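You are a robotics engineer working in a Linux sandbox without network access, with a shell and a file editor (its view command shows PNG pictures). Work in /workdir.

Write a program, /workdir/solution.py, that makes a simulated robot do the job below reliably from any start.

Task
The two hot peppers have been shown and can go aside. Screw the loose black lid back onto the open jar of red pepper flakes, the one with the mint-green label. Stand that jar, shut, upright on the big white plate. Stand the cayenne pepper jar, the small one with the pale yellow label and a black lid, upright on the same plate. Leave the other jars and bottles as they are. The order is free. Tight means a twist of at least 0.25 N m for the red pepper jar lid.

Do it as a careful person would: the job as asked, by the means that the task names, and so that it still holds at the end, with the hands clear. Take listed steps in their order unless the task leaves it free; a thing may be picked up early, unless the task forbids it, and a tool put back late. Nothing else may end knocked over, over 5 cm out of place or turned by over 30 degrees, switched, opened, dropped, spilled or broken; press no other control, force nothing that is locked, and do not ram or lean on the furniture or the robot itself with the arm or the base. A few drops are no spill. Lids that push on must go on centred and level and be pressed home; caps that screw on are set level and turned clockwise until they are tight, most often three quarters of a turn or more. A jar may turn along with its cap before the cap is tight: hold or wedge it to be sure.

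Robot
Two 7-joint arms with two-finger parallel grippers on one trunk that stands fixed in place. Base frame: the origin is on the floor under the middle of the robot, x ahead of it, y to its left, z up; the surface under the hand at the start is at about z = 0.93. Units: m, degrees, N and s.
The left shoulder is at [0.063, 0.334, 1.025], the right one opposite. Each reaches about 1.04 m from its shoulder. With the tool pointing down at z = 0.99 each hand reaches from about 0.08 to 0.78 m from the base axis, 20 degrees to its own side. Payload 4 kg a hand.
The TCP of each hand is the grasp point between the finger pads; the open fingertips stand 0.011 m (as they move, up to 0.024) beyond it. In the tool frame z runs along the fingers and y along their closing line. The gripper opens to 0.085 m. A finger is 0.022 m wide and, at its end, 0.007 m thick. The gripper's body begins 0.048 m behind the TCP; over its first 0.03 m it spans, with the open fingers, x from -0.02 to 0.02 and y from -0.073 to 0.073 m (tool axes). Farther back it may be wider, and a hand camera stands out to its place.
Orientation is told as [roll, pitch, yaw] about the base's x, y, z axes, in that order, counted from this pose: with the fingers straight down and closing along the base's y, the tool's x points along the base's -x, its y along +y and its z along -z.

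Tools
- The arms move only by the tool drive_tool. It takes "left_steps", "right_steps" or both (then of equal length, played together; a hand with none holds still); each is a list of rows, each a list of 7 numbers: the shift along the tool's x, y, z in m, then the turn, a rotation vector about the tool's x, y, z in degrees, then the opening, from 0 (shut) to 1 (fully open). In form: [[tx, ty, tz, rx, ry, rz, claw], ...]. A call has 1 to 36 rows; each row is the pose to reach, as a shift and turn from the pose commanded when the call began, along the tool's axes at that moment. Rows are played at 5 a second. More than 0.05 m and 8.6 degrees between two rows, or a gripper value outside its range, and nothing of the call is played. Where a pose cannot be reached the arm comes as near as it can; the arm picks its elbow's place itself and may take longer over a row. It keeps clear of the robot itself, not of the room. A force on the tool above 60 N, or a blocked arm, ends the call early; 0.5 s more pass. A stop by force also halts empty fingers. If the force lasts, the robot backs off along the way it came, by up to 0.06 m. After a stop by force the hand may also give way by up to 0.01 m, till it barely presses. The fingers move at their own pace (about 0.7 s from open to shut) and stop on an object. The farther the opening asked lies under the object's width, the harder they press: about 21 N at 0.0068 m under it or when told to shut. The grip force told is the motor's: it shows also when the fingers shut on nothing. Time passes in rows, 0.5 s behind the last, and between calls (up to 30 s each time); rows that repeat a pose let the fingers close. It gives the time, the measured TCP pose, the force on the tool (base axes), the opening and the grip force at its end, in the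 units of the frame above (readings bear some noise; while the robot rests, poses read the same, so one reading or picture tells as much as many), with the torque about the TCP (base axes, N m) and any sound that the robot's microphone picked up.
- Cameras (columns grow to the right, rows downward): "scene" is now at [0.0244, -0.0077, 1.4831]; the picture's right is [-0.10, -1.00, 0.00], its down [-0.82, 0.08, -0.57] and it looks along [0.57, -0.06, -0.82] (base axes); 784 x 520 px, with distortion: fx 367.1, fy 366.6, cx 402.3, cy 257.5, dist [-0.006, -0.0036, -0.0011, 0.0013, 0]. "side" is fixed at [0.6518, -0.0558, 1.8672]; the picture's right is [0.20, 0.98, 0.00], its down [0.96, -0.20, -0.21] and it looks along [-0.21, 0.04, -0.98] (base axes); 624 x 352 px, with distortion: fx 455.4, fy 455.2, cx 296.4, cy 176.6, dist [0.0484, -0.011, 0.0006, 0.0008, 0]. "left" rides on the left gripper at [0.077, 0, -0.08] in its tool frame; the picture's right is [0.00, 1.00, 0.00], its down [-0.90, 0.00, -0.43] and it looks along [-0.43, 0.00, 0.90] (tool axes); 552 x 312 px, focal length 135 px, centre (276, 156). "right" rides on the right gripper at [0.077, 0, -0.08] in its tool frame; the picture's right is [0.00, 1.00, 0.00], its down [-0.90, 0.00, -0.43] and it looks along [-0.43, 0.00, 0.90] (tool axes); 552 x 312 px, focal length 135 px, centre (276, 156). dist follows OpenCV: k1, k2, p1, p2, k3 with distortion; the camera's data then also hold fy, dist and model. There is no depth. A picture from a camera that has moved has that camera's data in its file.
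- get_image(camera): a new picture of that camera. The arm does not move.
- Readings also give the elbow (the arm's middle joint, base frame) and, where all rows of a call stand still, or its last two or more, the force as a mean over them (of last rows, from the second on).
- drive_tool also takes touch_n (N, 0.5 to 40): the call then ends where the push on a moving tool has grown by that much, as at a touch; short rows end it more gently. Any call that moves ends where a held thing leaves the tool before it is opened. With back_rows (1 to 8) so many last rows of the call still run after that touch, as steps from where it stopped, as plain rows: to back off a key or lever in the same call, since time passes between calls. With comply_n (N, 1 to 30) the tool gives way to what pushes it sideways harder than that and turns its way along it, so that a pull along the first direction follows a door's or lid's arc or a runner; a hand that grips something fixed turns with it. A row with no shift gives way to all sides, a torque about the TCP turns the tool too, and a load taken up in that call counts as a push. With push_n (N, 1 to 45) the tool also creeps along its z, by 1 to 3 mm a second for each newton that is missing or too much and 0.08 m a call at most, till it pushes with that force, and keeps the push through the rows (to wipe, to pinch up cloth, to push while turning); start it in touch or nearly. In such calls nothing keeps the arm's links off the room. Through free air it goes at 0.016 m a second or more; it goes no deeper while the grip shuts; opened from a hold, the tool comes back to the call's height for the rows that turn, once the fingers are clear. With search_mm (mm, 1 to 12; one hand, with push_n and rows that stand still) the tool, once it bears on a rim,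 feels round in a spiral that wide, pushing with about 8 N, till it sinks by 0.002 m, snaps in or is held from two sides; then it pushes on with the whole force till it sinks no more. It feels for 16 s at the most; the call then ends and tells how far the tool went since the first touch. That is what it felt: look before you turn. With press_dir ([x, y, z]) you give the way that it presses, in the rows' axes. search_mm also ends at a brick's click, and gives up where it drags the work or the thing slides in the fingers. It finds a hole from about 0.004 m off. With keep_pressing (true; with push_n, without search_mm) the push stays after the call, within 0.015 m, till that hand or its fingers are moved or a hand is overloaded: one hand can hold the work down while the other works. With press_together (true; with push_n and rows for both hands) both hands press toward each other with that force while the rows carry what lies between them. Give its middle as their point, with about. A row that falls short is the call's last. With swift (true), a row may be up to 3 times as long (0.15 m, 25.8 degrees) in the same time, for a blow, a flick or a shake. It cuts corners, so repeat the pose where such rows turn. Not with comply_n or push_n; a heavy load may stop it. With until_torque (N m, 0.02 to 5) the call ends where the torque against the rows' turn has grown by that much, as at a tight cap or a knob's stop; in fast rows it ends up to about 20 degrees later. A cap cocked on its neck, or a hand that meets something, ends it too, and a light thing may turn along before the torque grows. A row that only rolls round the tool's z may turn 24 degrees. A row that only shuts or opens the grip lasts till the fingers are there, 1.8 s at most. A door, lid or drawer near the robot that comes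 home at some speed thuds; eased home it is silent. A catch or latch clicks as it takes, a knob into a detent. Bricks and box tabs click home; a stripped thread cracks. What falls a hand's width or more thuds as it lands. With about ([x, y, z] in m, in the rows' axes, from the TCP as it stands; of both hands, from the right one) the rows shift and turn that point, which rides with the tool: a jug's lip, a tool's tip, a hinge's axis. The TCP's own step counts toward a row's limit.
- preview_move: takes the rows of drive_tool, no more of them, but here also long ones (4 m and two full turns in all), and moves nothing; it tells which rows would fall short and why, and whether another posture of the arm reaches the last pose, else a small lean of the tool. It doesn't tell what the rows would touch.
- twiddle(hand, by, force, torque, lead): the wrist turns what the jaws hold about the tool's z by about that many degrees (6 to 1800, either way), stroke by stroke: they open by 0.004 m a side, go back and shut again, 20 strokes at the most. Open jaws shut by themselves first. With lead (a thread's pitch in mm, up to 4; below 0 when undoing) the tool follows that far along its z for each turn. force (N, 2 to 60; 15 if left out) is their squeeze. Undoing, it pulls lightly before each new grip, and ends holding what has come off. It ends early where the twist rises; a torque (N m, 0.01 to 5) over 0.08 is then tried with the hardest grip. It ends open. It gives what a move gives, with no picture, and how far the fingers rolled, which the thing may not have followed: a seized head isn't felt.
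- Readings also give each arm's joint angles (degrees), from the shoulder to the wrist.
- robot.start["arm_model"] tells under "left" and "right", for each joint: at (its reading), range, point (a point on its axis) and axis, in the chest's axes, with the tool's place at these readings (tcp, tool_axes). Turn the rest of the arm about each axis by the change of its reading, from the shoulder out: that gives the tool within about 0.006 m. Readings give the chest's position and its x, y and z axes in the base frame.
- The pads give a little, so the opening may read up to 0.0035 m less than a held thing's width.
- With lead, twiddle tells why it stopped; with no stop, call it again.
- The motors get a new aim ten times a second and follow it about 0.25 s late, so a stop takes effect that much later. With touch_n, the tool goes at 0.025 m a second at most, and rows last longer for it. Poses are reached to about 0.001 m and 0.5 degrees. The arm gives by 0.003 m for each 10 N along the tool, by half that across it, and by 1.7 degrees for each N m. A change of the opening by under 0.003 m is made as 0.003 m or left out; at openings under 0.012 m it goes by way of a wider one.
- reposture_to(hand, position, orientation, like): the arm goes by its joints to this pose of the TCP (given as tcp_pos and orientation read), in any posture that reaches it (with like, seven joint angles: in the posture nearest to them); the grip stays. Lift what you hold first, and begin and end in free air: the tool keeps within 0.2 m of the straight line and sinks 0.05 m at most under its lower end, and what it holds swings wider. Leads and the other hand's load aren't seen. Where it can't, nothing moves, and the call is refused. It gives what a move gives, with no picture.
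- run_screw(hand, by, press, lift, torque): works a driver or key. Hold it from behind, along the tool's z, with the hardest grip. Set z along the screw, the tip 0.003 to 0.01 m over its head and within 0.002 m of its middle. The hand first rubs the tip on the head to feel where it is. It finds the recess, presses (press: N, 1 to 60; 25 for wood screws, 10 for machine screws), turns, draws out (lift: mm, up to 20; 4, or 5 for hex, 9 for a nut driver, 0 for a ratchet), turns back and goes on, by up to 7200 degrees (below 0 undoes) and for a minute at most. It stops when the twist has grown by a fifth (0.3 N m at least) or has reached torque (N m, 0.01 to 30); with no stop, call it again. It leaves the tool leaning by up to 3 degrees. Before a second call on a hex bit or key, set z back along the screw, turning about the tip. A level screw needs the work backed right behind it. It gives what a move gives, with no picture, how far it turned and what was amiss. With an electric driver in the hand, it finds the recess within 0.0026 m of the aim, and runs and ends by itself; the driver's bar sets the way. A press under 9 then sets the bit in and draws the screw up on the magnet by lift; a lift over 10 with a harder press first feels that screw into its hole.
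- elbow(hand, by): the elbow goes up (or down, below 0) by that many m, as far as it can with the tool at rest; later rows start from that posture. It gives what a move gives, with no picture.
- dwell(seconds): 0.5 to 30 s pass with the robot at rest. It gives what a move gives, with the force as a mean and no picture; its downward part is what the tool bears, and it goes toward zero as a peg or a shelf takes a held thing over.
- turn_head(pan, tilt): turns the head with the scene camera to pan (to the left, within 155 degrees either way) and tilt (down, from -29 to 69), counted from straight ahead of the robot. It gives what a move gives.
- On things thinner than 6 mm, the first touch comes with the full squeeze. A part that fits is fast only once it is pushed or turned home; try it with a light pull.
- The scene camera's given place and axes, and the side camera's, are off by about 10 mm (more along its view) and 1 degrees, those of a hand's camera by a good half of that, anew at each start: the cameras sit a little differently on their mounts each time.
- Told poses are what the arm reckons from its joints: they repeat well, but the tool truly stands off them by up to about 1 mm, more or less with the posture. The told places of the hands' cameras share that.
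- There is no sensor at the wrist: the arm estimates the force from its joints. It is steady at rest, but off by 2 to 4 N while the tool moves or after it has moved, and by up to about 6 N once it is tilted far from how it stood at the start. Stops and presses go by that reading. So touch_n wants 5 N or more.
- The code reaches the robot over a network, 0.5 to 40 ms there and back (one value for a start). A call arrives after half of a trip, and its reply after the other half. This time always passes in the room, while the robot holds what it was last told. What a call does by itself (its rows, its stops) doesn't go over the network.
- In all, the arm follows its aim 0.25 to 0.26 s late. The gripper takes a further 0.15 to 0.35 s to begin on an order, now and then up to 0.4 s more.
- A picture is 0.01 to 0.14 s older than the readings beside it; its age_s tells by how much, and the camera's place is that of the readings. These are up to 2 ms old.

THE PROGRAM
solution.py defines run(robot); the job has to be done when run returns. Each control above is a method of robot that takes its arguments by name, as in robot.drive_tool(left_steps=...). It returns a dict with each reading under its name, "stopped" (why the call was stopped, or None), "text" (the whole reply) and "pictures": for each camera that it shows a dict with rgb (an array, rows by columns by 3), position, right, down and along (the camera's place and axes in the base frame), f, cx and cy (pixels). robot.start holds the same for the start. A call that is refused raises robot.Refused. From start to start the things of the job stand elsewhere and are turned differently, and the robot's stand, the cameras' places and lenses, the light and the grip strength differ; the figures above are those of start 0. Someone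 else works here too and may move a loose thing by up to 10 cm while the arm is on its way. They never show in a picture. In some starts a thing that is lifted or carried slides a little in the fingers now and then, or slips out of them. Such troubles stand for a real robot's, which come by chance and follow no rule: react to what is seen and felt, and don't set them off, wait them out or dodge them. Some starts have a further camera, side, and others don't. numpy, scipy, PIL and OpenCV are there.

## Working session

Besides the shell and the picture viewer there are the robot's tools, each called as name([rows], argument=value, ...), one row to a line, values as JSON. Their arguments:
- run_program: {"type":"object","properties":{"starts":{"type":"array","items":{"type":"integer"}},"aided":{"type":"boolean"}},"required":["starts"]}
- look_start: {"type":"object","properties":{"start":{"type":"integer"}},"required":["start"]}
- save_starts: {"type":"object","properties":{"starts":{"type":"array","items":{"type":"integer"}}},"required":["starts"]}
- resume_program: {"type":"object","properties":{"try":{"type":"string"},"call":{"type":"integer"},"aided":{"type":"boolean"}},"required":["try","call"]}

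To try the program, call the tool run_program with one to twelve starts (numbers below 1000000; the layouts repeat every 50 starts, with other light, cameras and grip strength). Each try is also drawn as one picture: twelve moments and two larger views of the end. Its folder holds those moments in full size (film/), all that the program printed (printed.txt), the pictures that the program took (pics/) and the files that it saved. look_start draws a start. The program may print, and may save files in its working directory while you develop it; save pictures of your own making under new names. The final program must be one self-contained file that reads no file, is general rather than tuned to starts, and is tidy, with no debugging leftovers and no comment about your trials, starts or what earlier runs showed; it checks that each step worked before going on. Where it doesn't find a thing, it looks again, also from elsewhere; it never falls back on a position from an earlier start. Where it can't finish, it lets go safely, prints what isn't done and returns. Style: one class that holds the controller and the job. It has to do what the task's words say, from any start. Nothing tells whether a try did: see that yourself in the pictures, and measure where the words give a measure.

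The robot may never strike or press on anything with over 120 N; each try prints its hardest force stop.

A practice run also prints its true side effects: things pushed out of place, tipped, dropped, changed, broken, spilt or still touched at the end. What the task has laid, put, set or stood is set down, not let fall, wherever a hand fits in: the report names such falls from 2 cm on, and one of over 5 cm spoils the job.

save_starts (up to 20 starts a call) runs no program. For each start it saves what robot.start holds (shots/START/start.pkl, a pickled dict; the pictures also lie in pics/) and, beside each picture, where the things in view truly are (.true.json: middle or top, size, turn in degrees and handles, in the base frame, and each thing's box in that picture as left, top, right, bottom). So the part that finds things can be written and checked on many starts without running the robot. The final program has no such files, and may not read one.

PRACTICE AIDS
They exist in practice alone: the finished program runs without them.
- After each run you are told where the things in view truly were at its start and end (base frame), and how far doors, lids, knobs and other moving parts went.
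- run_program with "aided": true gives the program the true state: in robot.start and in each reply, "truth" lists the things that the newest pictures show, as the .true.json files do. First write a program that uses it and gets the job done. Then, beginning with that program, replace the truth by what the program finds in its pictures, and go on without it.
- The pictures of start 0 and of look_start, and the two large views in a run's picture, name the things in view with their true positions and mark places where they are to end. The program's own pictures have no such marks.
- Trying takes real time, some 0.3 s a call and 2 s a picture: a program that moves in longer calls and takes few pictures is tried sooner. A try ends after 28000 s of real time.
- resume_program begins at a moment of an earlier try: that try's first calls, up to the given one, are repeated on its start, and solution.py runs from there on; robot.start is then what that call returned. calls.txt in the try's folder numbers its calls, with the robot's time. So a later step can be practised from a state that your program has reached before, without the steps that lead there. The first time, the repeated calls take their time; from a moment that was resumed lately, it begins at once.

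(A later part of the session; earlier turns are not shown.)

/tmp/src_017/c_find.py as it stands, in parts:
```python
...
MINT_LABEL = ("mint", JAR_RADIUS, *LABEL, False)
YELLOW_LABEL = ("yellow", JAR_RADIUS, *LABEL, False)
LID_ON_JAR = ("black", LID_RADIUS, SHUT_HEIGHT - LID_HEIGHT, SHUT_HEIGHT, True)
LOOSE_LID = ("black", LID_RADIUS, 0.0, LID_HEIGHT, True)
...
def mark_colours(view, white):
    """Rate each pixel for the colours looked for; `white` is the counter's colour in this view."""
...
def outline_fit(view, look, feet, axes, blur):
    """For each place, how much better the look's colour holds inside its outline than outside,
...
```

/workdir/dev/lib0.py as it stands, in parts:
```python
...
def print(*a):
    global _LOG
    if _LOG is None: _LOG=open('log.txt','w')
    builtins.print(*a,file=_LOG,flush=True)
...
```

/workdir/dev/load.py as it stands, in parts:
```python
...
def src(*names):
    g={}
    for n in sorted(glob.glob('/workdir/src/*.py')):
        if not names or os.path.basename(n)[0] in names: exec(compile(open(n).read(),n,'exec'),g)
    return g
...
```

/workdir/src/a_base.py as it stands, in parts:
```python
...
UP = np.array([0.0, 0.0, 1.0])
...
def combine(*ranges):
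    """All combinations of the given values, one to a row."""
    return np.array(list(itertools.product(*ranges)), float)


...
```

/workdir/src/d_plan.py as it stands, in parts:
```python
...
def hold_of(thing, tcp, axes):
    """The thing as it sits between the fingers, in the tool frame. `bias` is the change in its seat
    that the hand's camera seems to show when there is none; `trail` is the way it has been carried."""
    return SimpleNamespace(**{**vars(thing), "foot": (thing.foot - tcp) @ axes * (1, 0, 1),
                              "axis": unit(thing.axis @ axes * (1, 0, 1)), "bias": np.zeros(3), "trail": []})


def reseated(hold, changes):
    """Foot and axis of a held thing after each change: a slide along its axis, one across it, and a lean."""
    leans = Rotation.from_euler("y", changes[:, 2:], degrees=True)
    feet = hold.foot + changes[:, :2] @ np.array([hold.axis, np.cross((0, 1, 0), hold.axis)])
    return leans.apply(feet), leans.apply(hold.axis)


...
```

run_program(starts=[339,345,343,320,333,336,321,349,327,317,322,323], aided=true)

```text
start 339: the program ran to its end; ended at 336 s after 304 calls; force stops 0; side effects: none; picture: runs/020_start339/film.png
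truly, at the start (base frame, m): red pepper jar middle [0.905, 0.3, 0.982], turned -4.0 degrees; dinner plate middle [0.411, -0.114, 0.942], turned 160.0 degrees; cayenne pepper jar middle [0.751, 0.31, 0.982], turned -151.0 degrees; red pepper jar lid middle [0.6, 0.13, 0.938], turned -90.0 degrees; seasoned salt jar cap middle [0.707, -0.165, 0.998], turned -88.0 degrees; seasoned salt jar middle [0.707, -0.165, 0.965], turned -88.0 degrees; cajun seasoning jar lid middle [0.778, -0.101, 1.027], turned -90.0 degrees; dijon mustard bottle cap middle [0.778, -0.166, 1.045], turned -89.0 degrees; cajun seasoning jar middle [0.778, -0.101, 0.98], turned -90.0 degrees; balsamic vinegar bottle cap middle [0.836, -0.005, 1.187], turned -93.0 degrees; dijon mustard bottle middle [0.778, -0.166, 0.991], turned -89.0 degrees; stone ground mustard bottle cap middle [0.776, -0.24, 1.086], turned -92.0 degrees; balsamic vinegar bottle middle [0.836, -0.005, 1.062], turned -93.0 degrees; white wine vinegar bottle cap middle [0.841, 0.059, 1.188], turned -85.0 degrees; stone ground mustard bottle middle [0.776, -0.24, 1.011], turned -92.0 degrees; white wine vinegar bottle middle [0.841, 0.059, 1.062], turned -85.0 degrees
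truly, at the end (base frame, m): red pepper jar middle [0.377, -0.135, 0.988], turned -36.0 degrees; dinner plate middle [0.411, -0.114, 0.942], turned 160.0 degrees; cayenne pepper jar middle [0.43, -0.083, 0.988], turned 164.0 degrees
truly, parts that move: grinder head turns from 0 (shut) to 360 (open) degrees: -0 at the start, -0 to -0 on the way, -0 at the end

start 345: the program ran to its end; ended at 541 s after 477 calls; force stops 0; side effects: red pepper tipped; picture: runs/020_start345/film.png
truly, at the start (base frame, m): red pepper jar middle [0.844, 0.302, 0.982], turned 28.0 degrees; dinner plate middle [0.415, -0.321, 0.942], turned -88.0 degrees; cayenne pepper jar middle [0.598, 0.231, 0.982], turned -90.0 degrees; cayenne pepper jar lid middle [0.598, 0.231, 1.029], turned -90.0 degrees; seasoned salt jar cap middle [0.707, -0.165, 0.998], turned -88.0 degrees; red pepper jar lid middle [0.6, 0.13, 0.938], turned -90.0 degrees; seasoned salt jar middle [0.707, -0.165, 0.965], turned -88.0 degrees; cajun seasoning jar lid middle [0.778, -0.101, 1.027], turned -90.0 degrees; dijon mustard bottle cap middle [0.778, -0.166, 1.045], turned -89.0 degrees; cajun seasoning jar middle [0.778, -0.101, 0.98], turned -90.0 degrees; stone ground mustard bottle cap middle [0.776, -0.24, 1.086], turned -92.0 degrees; dijon mustard bottle middle [0.778, -0.166, 0.991], turned -89.0 degrees; balsamic vinegar bottle cap middle [0.836, -0.005, 1.187], turned -93.0 degrees; stone ground mustard bottle middle [0.776, -0.24, 1.011], turned -92.0 degrees; balsamic vinegar bottle middle [0.836, -0.005, 1.062], turned -93.0 degrees; white wine vinegar bottle cap middle [0.841, 0.059, 1.188], turned -85.0 degrees
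truly, at the end (base frame, m): red pepper jar middle [0.4, -0.364, 0.967], turned 3.0 degrees; dinner plate middle [0.415, -0.321, 0.942], turned -88.0 degrees; cayenne pepper jar middle [0.453, -0.321, 0.988], turned -164.0 degrees; red pepper jar lid middle [0.399, -0.411, 0.974], turned -3.0 degrees; cayenne pepper jar lid middle [0.453, -0.321, 1.035], turned -164.0 degrees
truly, parts that move: grinder head turns from 0 (shut) to 360 (open) degrees: -0 at the start, -0 to -0 on the way, -0 at the end
Trouble: the red pepper jar is not where it was put
Not done: standing the red pepper jar on the plate

start 343: the program ran to its end; ended at 355 s after 313 calls; force stops 0; side effects: none; picture: runs/020_start343/film.png
truly, at the start (base frame, m): red pepper jar middle [0.677, 0.237, 0.982], turned 89.0 degrees; dinner plate middle [0.458, -0.194, 0.942], turned 52.0 degrees; cayenne pepper jar middle [0.861, 0.326, 0.982], turned -33.0 degrees; red pepper jar lid middle [0.6, 0.13, 0.938], turned -90.0 degrees; seasoned salt jar cap middle [0.707, -0.165, 0.998], turned -88.0 degrees; seasoned salt jar middle [0.707, -0.165, 0.965], turned -88.0 degrees; cajun seasoning jar lid middle [0.778, -0.101, 1.027], turned -90.0 degrees; dijon mustard bottle cap middle [0.778, -0.166, 1.045], turned -89.0 degrees; cajun seasoning jar middle [0.778, -0.101, 0.98], turned -90.0 degrees; stone ground mustard bottle cap middle [0.776, -0.24, 1.086], turned -92.0 degrees; dijon mustard bottle middle [0.778, -0.166, 0.991], turned -89.0 degrees
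truly, at the end (base frame, m): red pepper jar middle [0.436, -0.23, 0.988], turned 88.0 degrees; dinner plate middle [0.458, -0.194, 0.942], turned 52.0 degrees; cayenne pepper jar middle [0.476, -0.162, 0.988], turned -142.0 degrees
truly, parts that move: grinder head turns from 0 (shut) to 360 (open) degrees: -0 at the start, -0 to -0 on the way, -0 at the end

start 320: the program ran to its end; ended at 344 s after 308 calls; force stops 0; side effects: none; picture: runs/020_start320/film.png
truly, at the start (base frame, m): red pepper jar middle [0.645, 0.081, 0.982], turned 178.0 degrees; dinner plate middle [0.466, -0.203, 0.942], turned 174.0 degrees; cayenne pepper jar middle [0.794, 0.407, 0.982], turned -60.0 degrees; red pepper jar lid middle [0.6, 0.18, 0.938], turned -90.0 degrees; seasoned salt jar cap middle [0.707, -0.115, 0.998], turned -88.0 degrees; seasoned salt jar middle [0.707, -0.115, 0.965], turned -88.0 degrees; stone ground mustard bottle cap middle [0.776, -0.19, 1.086], turned -92.0 degrees; dijon mustard bottle cap middle [0.778, -0.116, 1.045], turned -89.0 degrees; cajun seasoning jar lid middle [0.778, -0.051, 1.027], turned -90.0 degrees
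truly, at the end (base frame, m): red pepper jar middle [0.445, -0.239, 0.988], turned -160.0 degrees; dinner plate middle [0.466, -0.203, 0.942], turned 174.0 degrees; cayenne pepper jar middle [0.466, -0.173, 0.988], turned -95.0 degrees; red pepper jar lid middle [0.445, -0.239, 1.035], turned -4.0 degrees
truly, parts that move: grinder head turns from 0 (shut) to 360 (open) degrees: -0 at the start, -0 to -0 on the way, -0 at the end

start 333: the program ran to its end; ended at 323 s after 296 calls; force stops 0; side effects: none; picture: runs/020_start333/film.png
truly, at the start (base frame, m): red pepper jar middle [0.696, 0.04, 0.982], turned -91.0 degrees; dinner plate middle [0.471, -0.119, 0.942], turned 4.0 degrees; cayenne pepper jar middle [0.77, 0.0, 0.982], turned -104.0 degrees; red pepper jar lid middle [0.65, 0.13, 0.938], turned -90.0 degrees; cayenne pepper jar lid middle [0.77, 0.0, 1.029], turned -104.0 degrees; seasoned salt jar cap middle [0.757, -0.165, 0.998], turned -88.0 degrees
truly, at the end (base frame, m): red pepper jar middle [0.436, -0.14, 0.988], turned -92.0 degrees; dinner plate middle [0.471, -0.119, 0.942], turned 4.0 degrees; cayenne pepper jar middle [0.502, -0.102, 0.988], turned -149.0 degrees
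truly, parts that move: grinder head turns from 0 (shut) to 360 (open) degrees: -0 at the start, -0 to -0 on the way, -0 at the end

start 336: the program ran to its end; ended at 346 s after 329 calls; force stops 0; side effects: none; picture: runs/020_start336/film.png
truly, at the start (base frame, m): red pepper jar middle [0.677, -0.107, 0.982], turned -107.0 degrees; dinner plate middle [0.418, -0.146, 0.942], turned 87.0 degrees; cayenne pepper jar middle [0.747, -0.028, 0.982], turned 49.0 degrees; red pepper jar lid middle [0.6, 0.08, 0.938], turned -90.0 degrees; seasoned salt jar cap middle [0.707, -0.215, 0.998], turned -88.0 degrees; seasoned salt jar middle [0.707, -0.215, 0.965], turned -88.0 degrees
truly, at the end (base frame, m): red pepper jar middle [0.382, -0.144, 0.988], turned -107.0 degrees; dinner plate middle [0.418, -0.146, 0.942], turned 87.0 degrees; cayenne pepper jar middle [0.454, -0.126, 0.988], turned -56.0 degrees
truly, parts that move: grinder head turns from 0 (shut) to 360 (open) degrees: -0 at the start, -0 to -0 on the way, -0 at the end

start 321: the program ran to its end; ended at 359 s after 317 calls; force stops 0; side effects: none; picture: runs/020_start321/film.png
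truly, at the start (base frame, m): red pepper jar middle [0.724, 0.233, 0.982], turned -88.0 degrees; dinner plate middle [0.4, -0.394, 0.942], turned -14.0 degrees; cayenne pepper jar middle [0.624, 0.224, 0.982], turned -110.0 degrees; red pepper jar lid middle [0.55, 0.08, 0.938], turned -90.0 degrees; seasoned salt jar cap middle [0.657, -0.215, 0.998], turned -88.0 degrees; seasoned salt jar middle [0.657, -0.215, 0.965], turned -88.0 degrees; cajun seasoning jar lid middle [0.728, -0.151, 1.027], turned -90.0 degrees; dijon mustard bottle cap middle [0.728, -0.216, 1.045], turned -89.0 degrees; cajun seasoning jar middle [0.728, -0.151, 0.98], turned -90.0 degrees; stone ground mustard bottle cap middle [0.726, -0.29, 1.086], turned -92.0 degrees; dijon mustard bottle middle [0.728, -0.216, 0.991], turned -89.0 degrees; stone ground mustard bottle middle [0.726, -0.29, 1.011], turned -92.0 degrees; balsamic vinegar bottle cap middle [0.786, -0.055, 1.187], turned -93.0 degrees; balsamic vinegar bottle middle [0.786, -0.055, 1.062], turned -93.0 degrees; cayenne pepper jar lid middle [0.624, 0.224, 1.029], turned -110.0 degrees
truly, at the end (base frame, m): red pepper jar middle [0.4, -0.434, 0.988], turned -87.0 degrees; dinner plate middle [0.4, -0.394, 0.942], turned -14.0 degrees; cayenne pepper jar middle [0.401, -0.357, 0.988], turned -126.0 degrees; red pepper jar lid middle [0.4, -0.434, 1.035], turned 0.0 degrees; cayenne pepper jar lid middle [0.401, -0.357, 1.035], turned -126.0 degrees
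truly, parts that move: grinder head turns from 0 (shut) to 360 (open) degrees: -0 at the start, -0 to -0 on the way, -0 at the end

start 349: the program ran to its end; ended at 345 s after 319 calls; force stops 0; side effects: none; picture: runs/020_start349/film.png
truly, at the start (base frame, m): red pepper jar middle [0.747, 0.284, 0.982], turned 47.0 degrees; dinner plate middle [0.387, -0.332, 0.942], turned -123.0 degrees; cayenne pepper jar middle [0.616, 0.224, 0.982], turned 120.0 degrees; cayenne pepper jar lid middle [0.616, 0.224, 1.029], turned 120.0 degrees; red pepper jar lid middle [0.55, 0.08, 0.938], turned -90.0 degrees; seasoned salt jar cap middle [0.657, -0.215, 0.998], turned -88.0 degrees; seasoned salt jar middle [0.657, -0.215, 0.965], turned -88.0 degrees; cajun seasoning jar lid middle [0.728, -0.151, 1.027], turned -90.0 degrees; dijon mustard bottle cap middle [0.728, -0.216, 1.045], turned -89.0 degrees; balsamic vinegar bottle cap middle [0.786, -0.055, 1.187], turned -93.0 degrees; cajun seasoning jar middle [0.728, -0.151, 0.98], turned -90.0 degrees; white wine vinegar bottle cap middle [0.791, 0.009, 1.188], turned -85.0 degrees; stone ground mustard bottle cap middle [0.726, -0.29, 1.086], turned -92.0 degrees; butter block middle [0.751, 0.159, 0.986], turned -91.0 degrees; dijon mustard bottle middle [0.728, -0.216, 0.991], turned -89.0 degrees; balsamic vinegar bottle middle [0.786, -0.055, 1.062], turned -93.0 degrees
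truly, at the end (base frame, m): red pepper jar middle [0.364, -0.367, 0.988], turned 47.0 degrees; dinner plate middle [0.387, -0.332, 0.942], turned -123.0 degrees; cayenne pepper jar middle [0.404, -0.3, 0.988], turned 90.0 degrees; red pepper jar lid middle [0.364, -0.367, 1.035], turned -1.0 degrees; cayenne pepper jar lid middle [0.404, -0.3, 1.035], turned 90.0 degrees
truly, parts that move: grinder head turns from 0 (shut) to 360 (open) degrees: -0 at the start, -0 to -0 on the way, -0 at the end

start 327: the program ran to its end; ended at 348 s after 313 calls; force stops 0; side effects: none; picture: runs/020_start327/film.png
truly, at the start (base frame, m): red pepper jar middle [0.705, 0.36, 0.982], turned -33.0 degrees; dinner plate middle [0.43, -0.01, 0.942], turned -87.0 degrees; cayenne pepper jar middle [0.658, -0.011, 0.982], turned 146.0 degrees; cayenne pepper jar lid middle [0.658, -0.011, 1.029], turned 145.0 degrees; seasoned salt jar cap middle [0.657, -0.115, 0.998], turned -88.0 degrees; seasoned salt jar middle [0.657, -0.115, 0.965], turned -88.0 degrees; dijon mustard bottle cap middle [0.728, -0.115, 1.045], turned -89.0 degrees; red pepper jar lid middle [0.55, 0.18, 0.938], turned -90.0 degrees; cajun seasoning jar lid middle [0.728, -0.05, 1.027], turned -90.0 degrees; stone ground mustard bottle cap middle [0.727, -0.19, 1.086], turned -92.0 degrees; cajun seasoning jar middle [0.728, -0.05, 0.98], turned -90.0 degrees; balsamic vinegar bottle cap middle [0.786, 0.046, 1.187], turned -93.0 degrees; dijon mustard bottle middle [0.728, -0.115, 0.991], turned -89.0 degrees; stone ground mustard bottle middle [0.727, -0.19, 1.011], turned -92.0 degrees; curry powder jar lid middle [0.735, -0.254, 1.036], turned -92.0 degrees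; white wine vinegar bottle cap middle [0.791, 0.109, 1.188], turned -85.0 degrees
truly, at the end (base frame, m): red pepper jar middle [0.411, 0.026, 0.988], turned -94.0 degrees; dinner plate middle [0.43, -0.01, 0.942], turned -87.0 degrees; cayenne pepper jar middle [0.467, -0.045, 0.988], turned -94.0 degrees
truly, parts that move: grinder head turns from 0 (shut) to 360 (open) degrees: -0 at the start, -0 to -0 on the way, -0 at the end
Trouble: the cayenne jar is not where it was

start 317: the program ran to its end; ended at 370 s after 295 calls; force stops 0; side effects: none; picture: runs/020_start317/film.png
truly, at the start (base frame, m): red pepper jar middle [0.735, 0.357, 0.982], turned 74.0 degrees; dinner plate middle [0.476, -0.174, 0.942], turned 7.0 degrees; cayenne pepper jar middle [0.585, 0.298, 0.982], turned 7.0 degrees; seasoned salt jar cap middle [0.707, -0.115, 0.998], turned -88.0 degrees; cayenne pepper jar lid middle [0.585, 0.298, 1.029], turned 7.0 degrees; seasoned salt jar middle [0.707, -0.115, 0.965], turned -88.0 degrees; red pepper jar lid middle [0.6, 0.18, 0.938], turned -90.0 degrees; dijon mustard bottle cap middle [0.778, -0.116, 1.045], turned -89.0 degrees; stone ground mustard bottle cap middle [0.776, -0.19, 1.086], turned -92.0 degrees; cajun seasoning jar lid middle [0.778, -0.051, 1.027], turned -90.0 degrees
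truly, at the end (base frame, m): red pepper jar middle [0.476, -0.214, 0.988], turned 19.0 degrees; dinner plate middle [0.476, -0.174, 0.942], turned 7.0 degrees; cayenne pepper jar middle [0.476, -0.136, 0.988], turned 7.0 degrees
truly, parts that move: grinder head turns from 0 (shut) to 360 (open) degrees: -0 at the start, -0 to -0 on the way, -0 at the end

start 322: the program ran to its end; ended at 368 s after 337 calls; force stops 0; side effects: none; picture: runs/020_start322/film.png
truly, at the start (base frame, m): red pepper jar middle [0.655, -0.089, 0.982], turned -170.0 degrees; dinner plate middle [0.411, -0.225, 0.942], turned 70.0 degrees; cayenne pepper jar middle [0.795, 0.373, 0.982], turned 159.0 degrees; seasoned salt jar cap middle [0.707, -0.165, 0.998], turned -88.0 degrees; seasoned salt jar middle [0.707, -0.165, 0.965], turned -88.0 degrees; stone ground mustard bottle cap middle [0.776, -0.24, 1.086], turned -92.0 degrees; dijon mustard bottle cap middle [0.778, -0.166, 1.045], turned -89.0 degrees; red pepper jar lid middle [0.6, 0.13, 0.938], turned -90.0 degrees; cajun seasoning jar lid middle [0.778, -0.101, 1.027], turned -90.0 degrees; stone ground mustard bottle middle [0.776, -0.24, 1.011], turned -92.0 degrees; dijon mustard bottle middle [0.778, -0.166, 0.991], turned -89.0 degrees; cajun seasoning jar middle [0.778, -0.101, 0.98], turned -90.0 degrees; curry powder jar lid middle [0.785, -0.305, 1.036], turned -92.0 degrees; curry powder jar middle [0.785, -0.305, 0.985], turned -92.0 degrees; balsamic vinegar bottle cap middle [0.836, -0.005, 1.187], turned -93.0 degrees
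truly, at the end (base frame, m): red pepper jar middle [0.389, -0.261, 0.988], turned -177.0 degrees; dinner plate middle [0.411, -0.225, 0.942], turned 70.0 degrees; cayenne pepper jar middle [0.428, -0.195, 0.988], turned 115.0 degrees; red pepper jar lid middle [0.389, -0.261, 1.035], turned -49.0 degrees
truly, parts that move: grinder head turns from 0 (shut) to 360 (open) degrees: -0 at the start, -0 to -0 on the way, -0 at the end

start 323: the program ran to its end; ended at 337 s after 331 calls; force stops 0; side effects: none; picture: runs/020_start323/film.png
truly, at the start (base frame, m): red pepper jar middle [0.565, 0.199, 0.982], turned -4.0 degrees; dinner plate middle [0.421, -0.271, 0.942], turned 59.0 degrees; cayenne pepper jar middle [0.763, 0.353, 0.982], turned -113.0 degrees; red pepper jar lid middle [0.55, 0.13, 0.938], turned -90.0 degrees; seasoned salt jar cap middle [0.657, -0.165, 0.998], turned -88.0 degrees; seasoned salt jar middle [0.657, -0.165, 0.965], turned -88.0 degrees; cajun seasoning jar lid middle [0.728, -0.101, 1.027], turned -90.0 degrees; dijon mustard bottle cap middle [0.728, -0.166, 1.045], turned -89.0 degrees; stone ground mustard bottle cap middle [0.726, -0.24, 1.086], turned -92.0 degrees; butter block middle [0.751, 0.209, 0.986], turned -91.0 degrees; cayenne pepper jar lid middle [0.763, 0.353, 1.029], turned -113.0 degrees; cajun seasoning jar middle [0.728, -0.101, 0.98], turned -90.0 degrees; butter block middle [0.749, 0.208, 0.949], turned -89.0 degrees; dijon mustard bottle middle [0.728, -0.166, 0.991], turned -89.0 degrees; balsamic vinegar bottle cap middle [0.786, -0.005, 1.187], turned -93.0 degrees; stone ground mustard bottle middle [0.726, -0.24, 1.011], turned -92.0 degrees
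truly, at the end (base frame, m): red pepper jar middle [0.419, -0.31, 0.988], turned -4.0 degrees; dinner plate middle [0.421, -0.271, 0.942], turned 59.0 degrees; cayenne pepper jar middle [0.421, -0.233, 0.988], turned -113.0 degrees; red pepper jar lid middle [0.419, -0.31, 1.035], turned 75.0 degrees; cayenne pepper jar lid middle [0.421, -0.233, 1.035], turned -113.0 degrees
truly, parts that move: grinder head turns from 0 (shut) to 360 (open) degrees: -0 at the start, -0 to -0 on the way, -0 at the end
```

```bash
cd /workdir && python3 dev/sm.py 020 | cut -c1-360; grep -v -E 'rehearse|creep|capping at|confirm|every row|option' runs/020_start345/log.txt | sed 's/  */ /g; s/the force on the tool changed.*/TOUCH/' | grep -n -A45 '^serve.*red' | cut -c1-200 | head -70
```

```text
020_start317 survey L:red R:red L:lid search s0.05 s0.04 s-0.02 s0.66 L:red L:cay cpu73 | turn 274 dz=0.047
020_start320 survey L:red R:red L:lid search s0.03 s0.01 s0.07 s0.73 L:red L:cay slid slid cpu71 | turn 276 dz=0.047 slip@90 red 8mm tilt0 slip@282 cay 3mm tilt4
020_start321 survey L:red R:red L:lid search s0.02 s-0.02 s0.03 s0.36 s0.72 L:red L:cay refused cpu68 | turn 272 dz=0.047
020_start322 survey L:red R:red L:lid s0.03 s0.06 s-0.0 s0.54 L:red L:cay cpu78 | turn 277 dz=0.047
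020_start323 survey L:red R:red L:lid s0.07 s0.05 s-0.02 s0.65 L:red L:cay cpu59 | turn 272 dz=0.047
020_start327 survey L:red R:red L:lid search s0.08 s0.05 s0.08 s0.82 L:red R:cay <<284.7 the cayenne jar is not where it was>> R:cay slid cpu72 | turn 272 dz=0.047 slip@291 cay 1mm tilt5
020_start333 survey R:red R:red L:lid search s0.04 s0.07 s0.03 s0.61 L:red L:cay cpu58 | turn 273 dz=0.047
020_start336 survey R:red R:red L:lid search s0.04 s0.04 s0.01 s0.74 L:red L:cay cpu70 | turn 272 dz=0.047
020_start339 survey L:red R:red L:lid search s0.05 s0.03 s-0.04 s0.5 L:red L:cay cpu54 | turn 263 dz=0.047
020_start343 survey L:red R:red L:lid search s0.04 s0.05 s0.04 s0.53 L:red L:cay cpu67 | turn 266 dz=0.047
020_start345 survey L:red R:red L:lid search s0.04 s0.08 s0.05 s0.92 L:red slid slid slid <<325.7 the red pepper jar is not where it was put>> survey L:cay survey survey cpu113 | turn 272 dz=0.007 slip@257 red 5mm tilt1 slip@265 red 1mm tilt8 slip@269 red 1mm tilt20 slip@272 red 1mm tilt35
020_start349 survey L:red R:red L:lid search s0.06 s0.09 s0.04 s0.85 L:red L:cay cpu56 | turn 273 dz=0.047
64:serve 255.2 red pepper jar
65-take 255.2 left red pepper jar [ 0.628 0.4032 0.99 -90. 60. 0. ]
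66- TRUE 245 red pepper jar ([0.626, 0.403, 0.982], 0) 32.0
67- TRUE 245 red pepper jar lid ([0.626, 0.403, 1.029], 0) -11.0
68- gripped [ 0.6263 0.4041 0.9897 -90.2 60. 0. ] 0.0467 37.3 seen [0.6263 0.4038 0.93 ] in hand [0.6276 0.4069 0.93 ] 0.3 [-38.6 61.3 -21.9 47.4 -34.7 100.2 115.2]
69- hold [ 0.6263 0.4041 0.9897 -90.2 60. 0. ] 0.0467 0.68 0.93 [ 0. 0.001 -1.5 ]
70-carry 283.1 [ 0.6263 0.4041 0.9897 -90.2 60. 0. 0.3912 0.0849 0.9967 -90.2 60. 0. 0.396 -0.3542 0.9962 -90.2 60. 0. ] rise 0.037
71- TRUE 248 red pepper jar ([0.559, 0.312, 0.988], 0) 32.0
72- TRUE 248 red pepper jar lid ([0.559, 0.312, 1.035], 0) -11.0
73- hold [ 0.5595 0.3136 0.9963 -90.0268 60.0002 0. ] 0.0467 0.9 0.9 [0. 0. 0.]
74- TRUE 251 red pepper jar ([0.482, 0.208, 0.989], 0) 32.0
75- TRUE 251 red pepper jar lid ([0.482, 0.208, 1.036], 0) -11.0
76- hold [ 0.4823 0.2095 0.9969 -90.1 60. 0. ] 0.0467 0.96 0.96 [0. 0. 0.]
77- TRUE 254 red pepper jar ([0.407, 0.107, 0.988], 0) 31.0
78- TRUE 254 red pepper jar lid ([0.407, 0.107, 1.035], 0) -12.0
79- hold [ 0.4078 0.1081 0.9965 -90.6 60. 0. ] 0.0467 0.9 0.9 [0. 0. 0.]
80- TRUE 257 red pepper jar ([0.391, -0.011, 0.984], 1) 33.0
81- TRUE 257 red pepper jar lid ([0.391, -0.01, 1.032], 1) -10.0
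82- hold [ 0.392 -0.011 0.9967 -90.0865 59.9 0. ] 0.0467 0.26 0.78 [0. 0. 8.]
83-slid [0. 0. 8.] 0.51
84- locate cayenne jar [0.7499 0.3422 0.954 ] [-0.6293 -0.7771 0. ] 0.18
85-carry 293.5 [ 0.392 -0.011 0.9967 -90.0865 59.9 0. 0.394 -0.3026 1.0098 -90.0433 55.95 0. 0.396 -0.3542 0.9962 -90. 52. 0. ] rise 0.032
86- TRUE 261 red pepper jar ([0.393, -0.127, 0.987], 1) 33.0
87- TRUE 261 red pepper jar lid ([0.392, -0.128, 1.034], 1) -10.0
88- hold [ 0.3934 -0.1274 0.9994 -89.9448 58.3004 0. ] 0.0467 0.55 0.85 [ 0.003 -0.012 20. ]
89-slid [ 0.003 -0.012 20. ] 0.3
90- locate cayenne jar [0.4871 0.1869 0.954 ] [-0.7771 0.6293 0. ] 0.13
91-carry 297.1 [ 0.3934 -0.1274 0.9994 -89.9448 58.3004 0. 0.4044 -0.2974 1.0064 -89.9448 45.1502 0. 0.4155 -0.3475 0.9932 -89.9448 32. 0. ] rise 0.025
92- TRUE 265 red pepper jar ([0.399, -0.227, 1.007], 8) 32.0
93- TRUE 265 red pepper jar lid ([0.4, -0.233, 1.054], 8) -10.0
94- hold [ 0.4002 -0.2288 1.0189 -90.2091 50.6007 0. ] 0.0467 0.54 0.93 [-0.012 -0.006 8. ]
95-slid [-0.012 -0.006 8. ] 0.39
96- locate cayenne jar [0.4866 0.1868 0.954 ] [-0.7771 0.6293 0. ] 0.13
97-carry 301.1 [ 0.4002 -0.2288 1.0189 -90.2091 50.6007 0. 0.3981 -0.2825 1.0168 -90.2091 37.3003 0. 0.3961 -0.3362 1.0052 -90.2091 24. 0. ] rise 0.0
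98- TRUE 269 red pepper jar ([0.397, -0.271, 1.006], 20) 31.0
99- TRUE 269 red pepper jar lid ([0.397, -0.288, 1.05], 20) -9.0
100- TRUE 270 red pepper jar ([0.397, -0.271, 1.006], 21) 31.0
101- TRUE 270 red pepper jar lid ([0.397, -0.288, 1.05], 21) -9.0
102- hold [ 0.3978 -0.2758 1.0171 -89.8752 38.6002 0. ] 0.0467 0.98 0.98 [0. 0. 0.]
103- locate cayenne jar [0.488 0.1871 0.954 ] [-0.7771 0.6293 0. ] 0.13
104- TRUE 272 red pepper jar ([0.396, -0.33, 1.007], 35) 27.0
105- TRUE 272 red pepper jar lid ([0.396, -0.356, 1.046], 35) -9.0
106- TRUE 273 red pepper jar ([0.396, -0.33, 1.008], 35) 27.0
107- hold [ 0.3966 -0.3367 1.0168 -90.5412 24.3 0. ] 0.0467 0.98 0.98 [0. 0. 0.]
108- locate cayenne jar [0.5738 0.0938 0.93 ] [0. 0. 1.] 0.0
109- ! call 275 310.7 ["stopped in row 13 (left hand): TOUCH
--
120:serve 370.8 red pepper jar
121-serve 370.8 cayenne jar
122-take 370.8 left cayenne jar [ 0.5973 0.2318 0.99 45. 60. 0. ]
123- locate red pepper jar [ 0.3982 -0.3221 0.9605] [ 0.1045 -0.9945 0. ] 0.32
124- TRUE 351 cayenne pepper jar ([0.597, 0.232, 0.982], 0) -90.0
125- TRUE 351 cayenne pepper jar lid ([0.597, 0.232, 1.029], 0) -90.0
126- gripped [ 0.5968 0.2322 0.9904 44.9729 59.8002 0. ] 0.0476 37.4 seen [0.5973 0.2325 0.93 ] in hand [0.5976 0.2344 0.93 ] 0.37 [ 23.2 36.7 -24.4 101.9 79.9 77.5 -134.1]
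127- hold [ 0.5968 0.2322 0.9904 44.9729 59.8002 0. ] 0.0476 0.96 1.19 [-0.0015 0. -1.5 ]
128-carry 399.2 [ 0.5968 0.2322 0.9904 44.9729 59.8002 0. 0.5251 -0.1032 0.9974 -32.5136 59.8002 0. 0.4533 -0.3186 0.9969 -30. 59.8002 0. ] rise 0.037
129- TRUE 354 cayenne pepper jar ([0.573, 0.121, 0.988], 0) -115.0
130- TRUE 354 cayenne pepper jar lid ([0.573, 0.121, 1.035], 0) -115.0
131- TRUE 355 cayenne pepper jar ([0.574, 0.121, 0.988], 0) -115.0
132- hold [ 0.5733 0.1215 0.9967 19.3 59.7 0. ] 0.0476 1.13 1.13 [0. 0. 0.]
133- locate red pepper jar [ 0.3982 -0.3221 0.9605] [ 0.1045 -0.9945 0. ] 0.31
134- TRUE 357 cayenne pepper jar ([0.547, -0.004, 0.988], 0) -144.0
135- TRUE 357 cayenne pepper jar lid ([0.547, -0.004, 1.035], 0) -144.0
136- hold [ 0.547 -0.003 0.9969 -9.227 59.9002 0. ] 0.0476 0.8 1.05 [ 0. 0.003 -4. ]
137- locate red pepper jar [ 0.3982 -0.3221 0.9605] [ 0.1045 -0.9945 0. ] 0.32
138- TRUE 360 cayenne pepper jar ([0.517, -0.128, 0.989], 0) -167.0
139- TRUE 360 cayenne pepper jar lid ([0.517, -0.128, 1.036], 0) -167.0
140- hold [ 0.5172 -0.1268 0.9975 -32.2 59.9 0. ] 0.0476 0.71 0.94 [0.003 0.003 0. ]
141- locate red pepper jar [ 0.3929 -0.3202 0.9605] [ 0.1564 -0.9877 0. ] 0.29
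142- TRUE 363 cayenne pepper jar ([0.492, -0.202, 1.018], 0) -166.0
```

View /workdir/runs/020_start345/film.png

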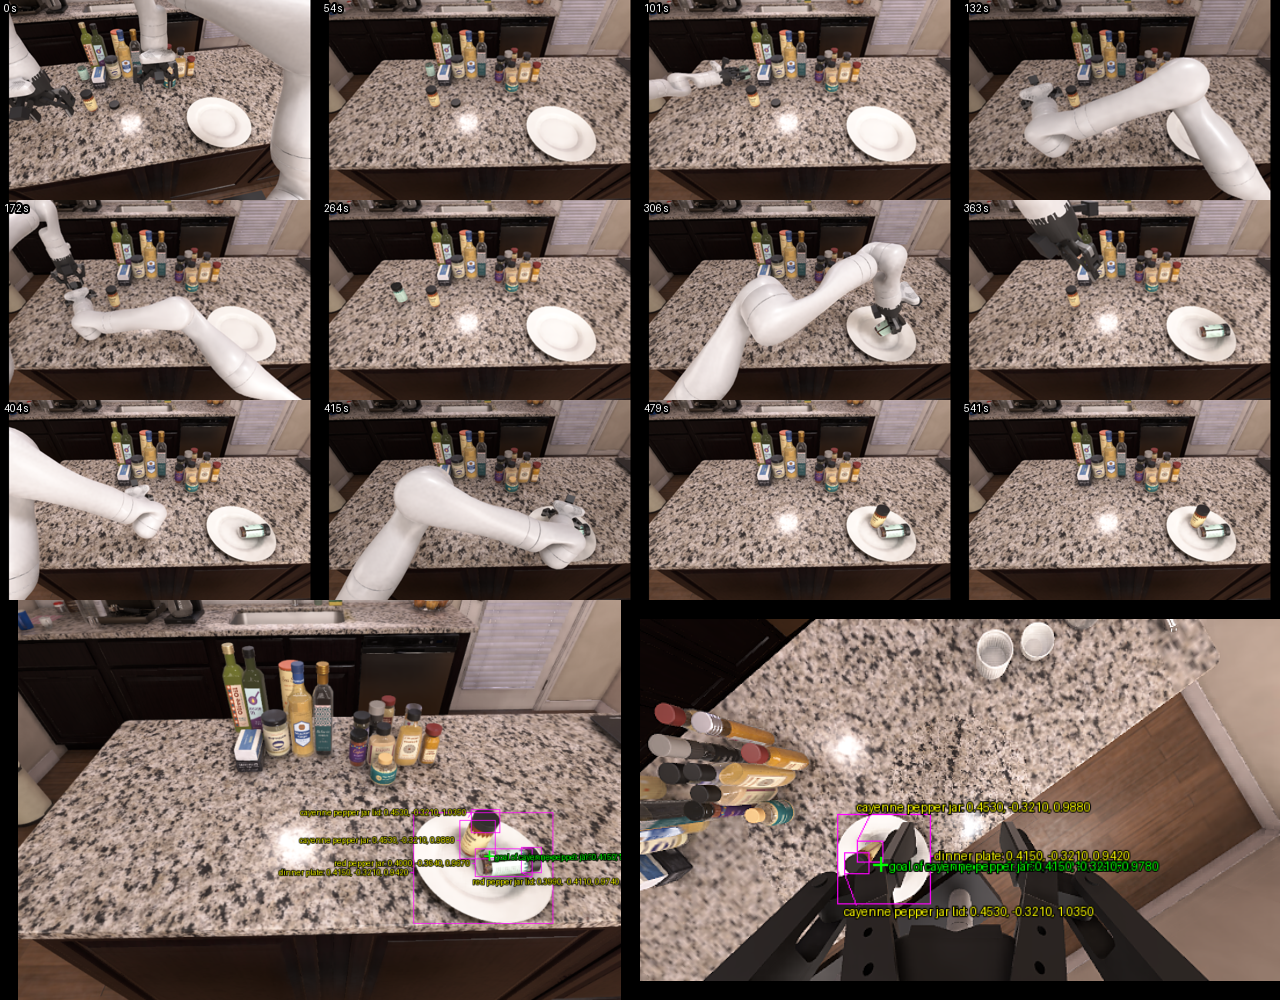

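```bash
cd /workdir && (time python3 dev/holds.py 020) 2>&1 | tail -16 | cut -c1-120; cat > dev/t14.py <<'EOF'
import sys;sys.path.insert(0,'dev')
from load import *
from types import SimpleNamespace as NS
g=src();globals().update({k:v for k,v in g.items() if not k.startswith('__')})
D=pickle.load(open('/tmp/holds.pkl','rb'))
def mk(e):
    v=NS(**e['view']);v.rgb=v.rgb.astype(np.float32);v.clear=v.clear.astype(np.float32);mark_colours(v,e['white']);return v
def fits(e,v,looks,hold,ch):
    feet,leans=reseated(hold,ch+hold.bias)
    F=[outline_fit(v,l,e['tcp']+feet@e['axes'].T,leans@e['axes'].T,.002) for l in looks]
    return sum(np.maximum(f,0)*np.minimum(1,s/.3) for f,s in F)
out=[]
st=np.arange(-3,4);small=np.r_[np.zeros((1,3)),combine(.0015*st,.001*st,[0])]
big=np.r_[np.zeros((1,3)),combine(.002*np.arange(-18,3),.002*np.arange(-8,9),[0])]
W=np.array([3,6,.006])
for run,S in D.items():
  for s in S:
    e=s[0];looks=[LOOSE_LID] if 'lid' in e['name'] else [MINT_LABEL if 'red' in e['name'] else YELLOW_LABEL]+[LID_ON_JAR]*int(e['shut'] or 'cay' in e['name'])
    if e['tilt']>20: continue
    th=NS(foot=e['foot'],axis=UP);hold=hold_of(th,e['tcp'],e['axes'])
    f=fits(e,mk(e),looks,hold,small);k=(f-np.abs(small)@W).argmax();hold.bias=small[k];ref=f[k]
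    for e in s[1:]:
        f=fits(e,mk(e),looks,hold,big);k=(f-np.abs(big)@W).argmax()
        tf=(e['foot']-e['tcp'])@e['axes'];d=tf-hold.foot;true=np.array([d@hold.axis,d@np.cross((0,1,0),hold.axis)])*1000
        lean=np.degrees(np.arccos(min(1,(e['axis']@e['axes'])@hold.axis)))
        out.append((run[-3:],e['call'],e['name'][:3]+('L' if 'lid' in e['name'] else 'S' if len(looks)>1 else 'O'),round(e['pose'][4]),ref,f[0],f[k],big[k,:2]*1000,true,round(lean)))
for kind in('redL','redO','redS','cayS'):
    q=[o for o in out if o[2]==kind and np.hypot(*o[8])<3.5 and o[9]<3]
    print(kind,len(q),'quiet gains top',np.sort([o[6]-o[5] for o in q])[::-1][:8].round(2))
for o in out:
    if np.hypot(*o[8])>=4.5 or o[9]>=4 or o[6]-o[5]>.2 and np.abs(o[7]).max()>4.5: print(*o[:4],'ref %.2f unch %.2f best %.2f'%o[4:7],o[7].round(),'true',o[8].round(),o[9])
EOF
python3 dev/t14.py | cut -c1-110
```

```text
020_start317 [3, 2, 6, 7, 5]
020_start320 [3, 2, 6, 4, 9]
020_start321 [5, 2, 6, 8, 6]
020_start322 [3, 2, 6, 4, 7]
020_start323 [3, 2, 6, 6, 7]
020_start327 [3, 2, 7, 5, 6]
020_start333 [4, 2, 6, 4, 4]
020_start336 [4, 2, 6, 4, 5]
020_start339 [6, 2, 6, 6, 6]
020_start343 [3, 2, 6, 6, 7]
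020_start345 [5, 2, 5, 9, 6]
020_start349 [3, 2, 6, 8, 6]

real	3m37.152s
user	3m35.535s
sys	0m7.832s
redL 120 quiet gains top [0.31 0.3  0.3  0.29 0.28 0.21 0.19 0.18]
redO 94 quiet gains top [0.19 0.19 0.18 0.18 0.16 0.16 0.16 0.15]
redS 114 quiet gains top [0.68 0.68 0.65 0.63 0.59 0.54 0.41 0.41]
cayS 121 quiet gains top [0.91 0.88 0.67 0.62 0.5  0.48 0.45 0.44]
104 244 redS 60 ref 1.16 unch 0.69 best 1.09 [-6.  0.] true [-3. -1.] 2
104 275 cayS 60 ref 1.44 unch 0.12 best 0.65 [-8.  6.] true [-6.  7.] 0
104 278 cayS 60 ref 1.44 unch 0.24 best 0.68 [-10.   6.] true [-6.  7.] 0
104 282 cayS 56 ref 1.44 unch 0.15 best 0.72 [-16.   6.] true [-14.   9.] 1
104 285 cayS 55 ref 1.44 unch 0.08 best 0.72 [-16.   6.] true [-14.   9.] 1
104 288 cayS 52 ref 1.44 unch 0.05 best 0.75 [-16.   6.] true [-16.  13.] 3
104 292 cayS 68 ref 1.44 unch 0.13 best 0.54 [-16.   6.] true [-16.  11.] 3
113 264 cayS 60 ref 1.14 unch 0.15 best 0.85 [-6.  4.] true [-6.  6.] 0
113 268 cayS 63 ref 1.14 unch 0.16 best 0.71 [-12.   8.] true [-14.  13.] 3
113 271 cayS 64 ref 1.14 unch 0.02 best 0.68 [-14.   8.] true [-14.  12.] 2
302 104 redO 75 ref 0.56 unch 0.56 best 0.67 [-6. -2.] true [-7. -1.] 0
302 107 redO 75 ref 0.56 unch 0.50 best 0.59 [-6. -2.] true [-7. -2.] 0
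302 110 redO 75 ref 0.56 unch 0.49 best 0.57 [-6. -2.] true [-7. -2.] 0
302 152 redO 11 ref 0.85 unch 0.40 best 0.86 [4. 0.] true [  9. 118.] 10
302 155 cayO 24 ref 0.85 unch 0.72 best 0.87 [2. 0.] true [-28. -21.] 24
302 158 redO 18 ref 0.85 unch 0.70 best 0.87 [0. 2.] true [-8. 64.] 17
302 161 redO 10 ref 0.85 unch 0.61 best 0.68 [2. 0.] true [-81.  51.] 10
302 269 redS 64 ref 0.88 unch 0.41 best 0.98 [-4.  2.] true [-5.  4.] 2
303 96 redO 79 ref 0.36 unch 0.42 best 0.49 [-6. -4.] true [-0.  4.] 4
303 233 redS 60 ref 1.01 unch 0.06 best 0.50 [-8. 12.] true [-8.  9.] 0
303 236 redS 60 ref 1.01 unch 0.19 best 0.48 [-18.   4.] true [-9. 11.] 1
303 239 redS 60 ref 1.01 unch 0.21 best 0.59 [-10.  12.] true [-10.  11.] 0
303 242 redS 60 ref 1.01 unch 0.20 best 0.50 [-18.   4.] true [-9. 10.] 0
305 84 cayO 13 ref 0.90 unch 0.75 best 0.75 [0. 0.] true [ -39. -110.] 13
305 87 cayO 25 ref 0.90 unch 0.35 best 0.51 [ 0. -2.] true [-48. -63.] 25
305 90 cayO 16 ref 0.90 unch 0.67 best 0.79 [-2.  0.] true [-57. -77.] 16
305 93 redL 9 ref 0.90 unch 0.50 best 0.78 [-4.  2.] true [0. 1.] 9
310 158 redO 25 ref 0.86 unch 0.85 best 0.85 [0. 0.] true [ 37. 117.] 25
310 161 redO 16 ref 0.86 unch 0.65 best 0.76 [-2.  0.] true [-57.  86.] 16
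311 105 redO 75 ref 0.39 unch 0.16 best 0.51 [-4. -6.] true [-7. -8.] 0
311 109 redO 75 ref 0.39 unch 0.23 best 0.51 [-2. -4.] true [-7. -7.] 0
311 112 redO 75 ref 0.39 unch 0.17 best 0.55 [-2. -4.] true [-8. -8.] 0
311 313 cayS 60 ref 1.01 unch 0.51 best 1.39 [-6.  2.] true [-3.  1.] 0
311 316 cayS 60 ref 1.01 unch 0.51 best 1.13 [-6.  2.] true [-3.  1.] 0
312 290 cayS 60 ref 0.74 unch 0.38 best 0.63 [-8.  0.] true [-8.  1.] 0
312 293 cayS 60 ref 0.74 unch 0.35 best 0.74 [-10.   0.] true [-8.  1.] 0
312 297 cayS 60 ref 0.74 unch 0.32 best 0.84 [-10.   0.] true [-8.  2.] 0
312 300 cayS 60 ref 0.74 unch 0.34 best 0.77 [-8.  2.] true [-8.  1.] 0
320 90 redO 75 ref 0.37 unch 0.00 best 0.39 [-4.  4.] true [-7.  4.] 0
320 93 redO 75 ref 0.37 unch 0.00 best 0.40 [-2.  4.] true [-7.  4.] 0
323 159 redO 19 ref 0.86 unch 0.72 best 0.72 [0. 0.] true [ 22. 113.] 18
323 162 redO 20 ref 0.86 unch 0.79 best 0.95 [-2.  0.] true [-13.  79.] 19
323 165 redO 11 ref 0.86 unch 0.69 best 0.75 [-2.  0.] true [-93.  38.] 10
333 141 redL 0 ref 0.65 unch 0.00 best 0.30 [-34.   0.] true [-0.  0.] 0
333 146 redL 0 ref 0.65 unch 0.04 best 0.25 [-14.  -6.] true [ 0. -0.] 0
336 169 redL 0 ref 0.49 unch 0.40 best 0.71 [ 2. -6.] true [-0.  1.] 0
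336 172 redL 0 ref 0.49 unch 0.50 best 0.80 [-6.  2.] true [-0.  1.] 0
345 257 redS 60 ref 0.75 unch 0.34 best 0.69 [-2.  2.] true [-5.  1.] 0
345 261 redS 58 ref 0.75 unch 0.41 best 0.65 [0. 2.] true [-5. -0.] 2
345 269 redS 39 ref 0.75 unch 0.51 best 0.99 [-4.  0.] true [-4.  1.] 0
```

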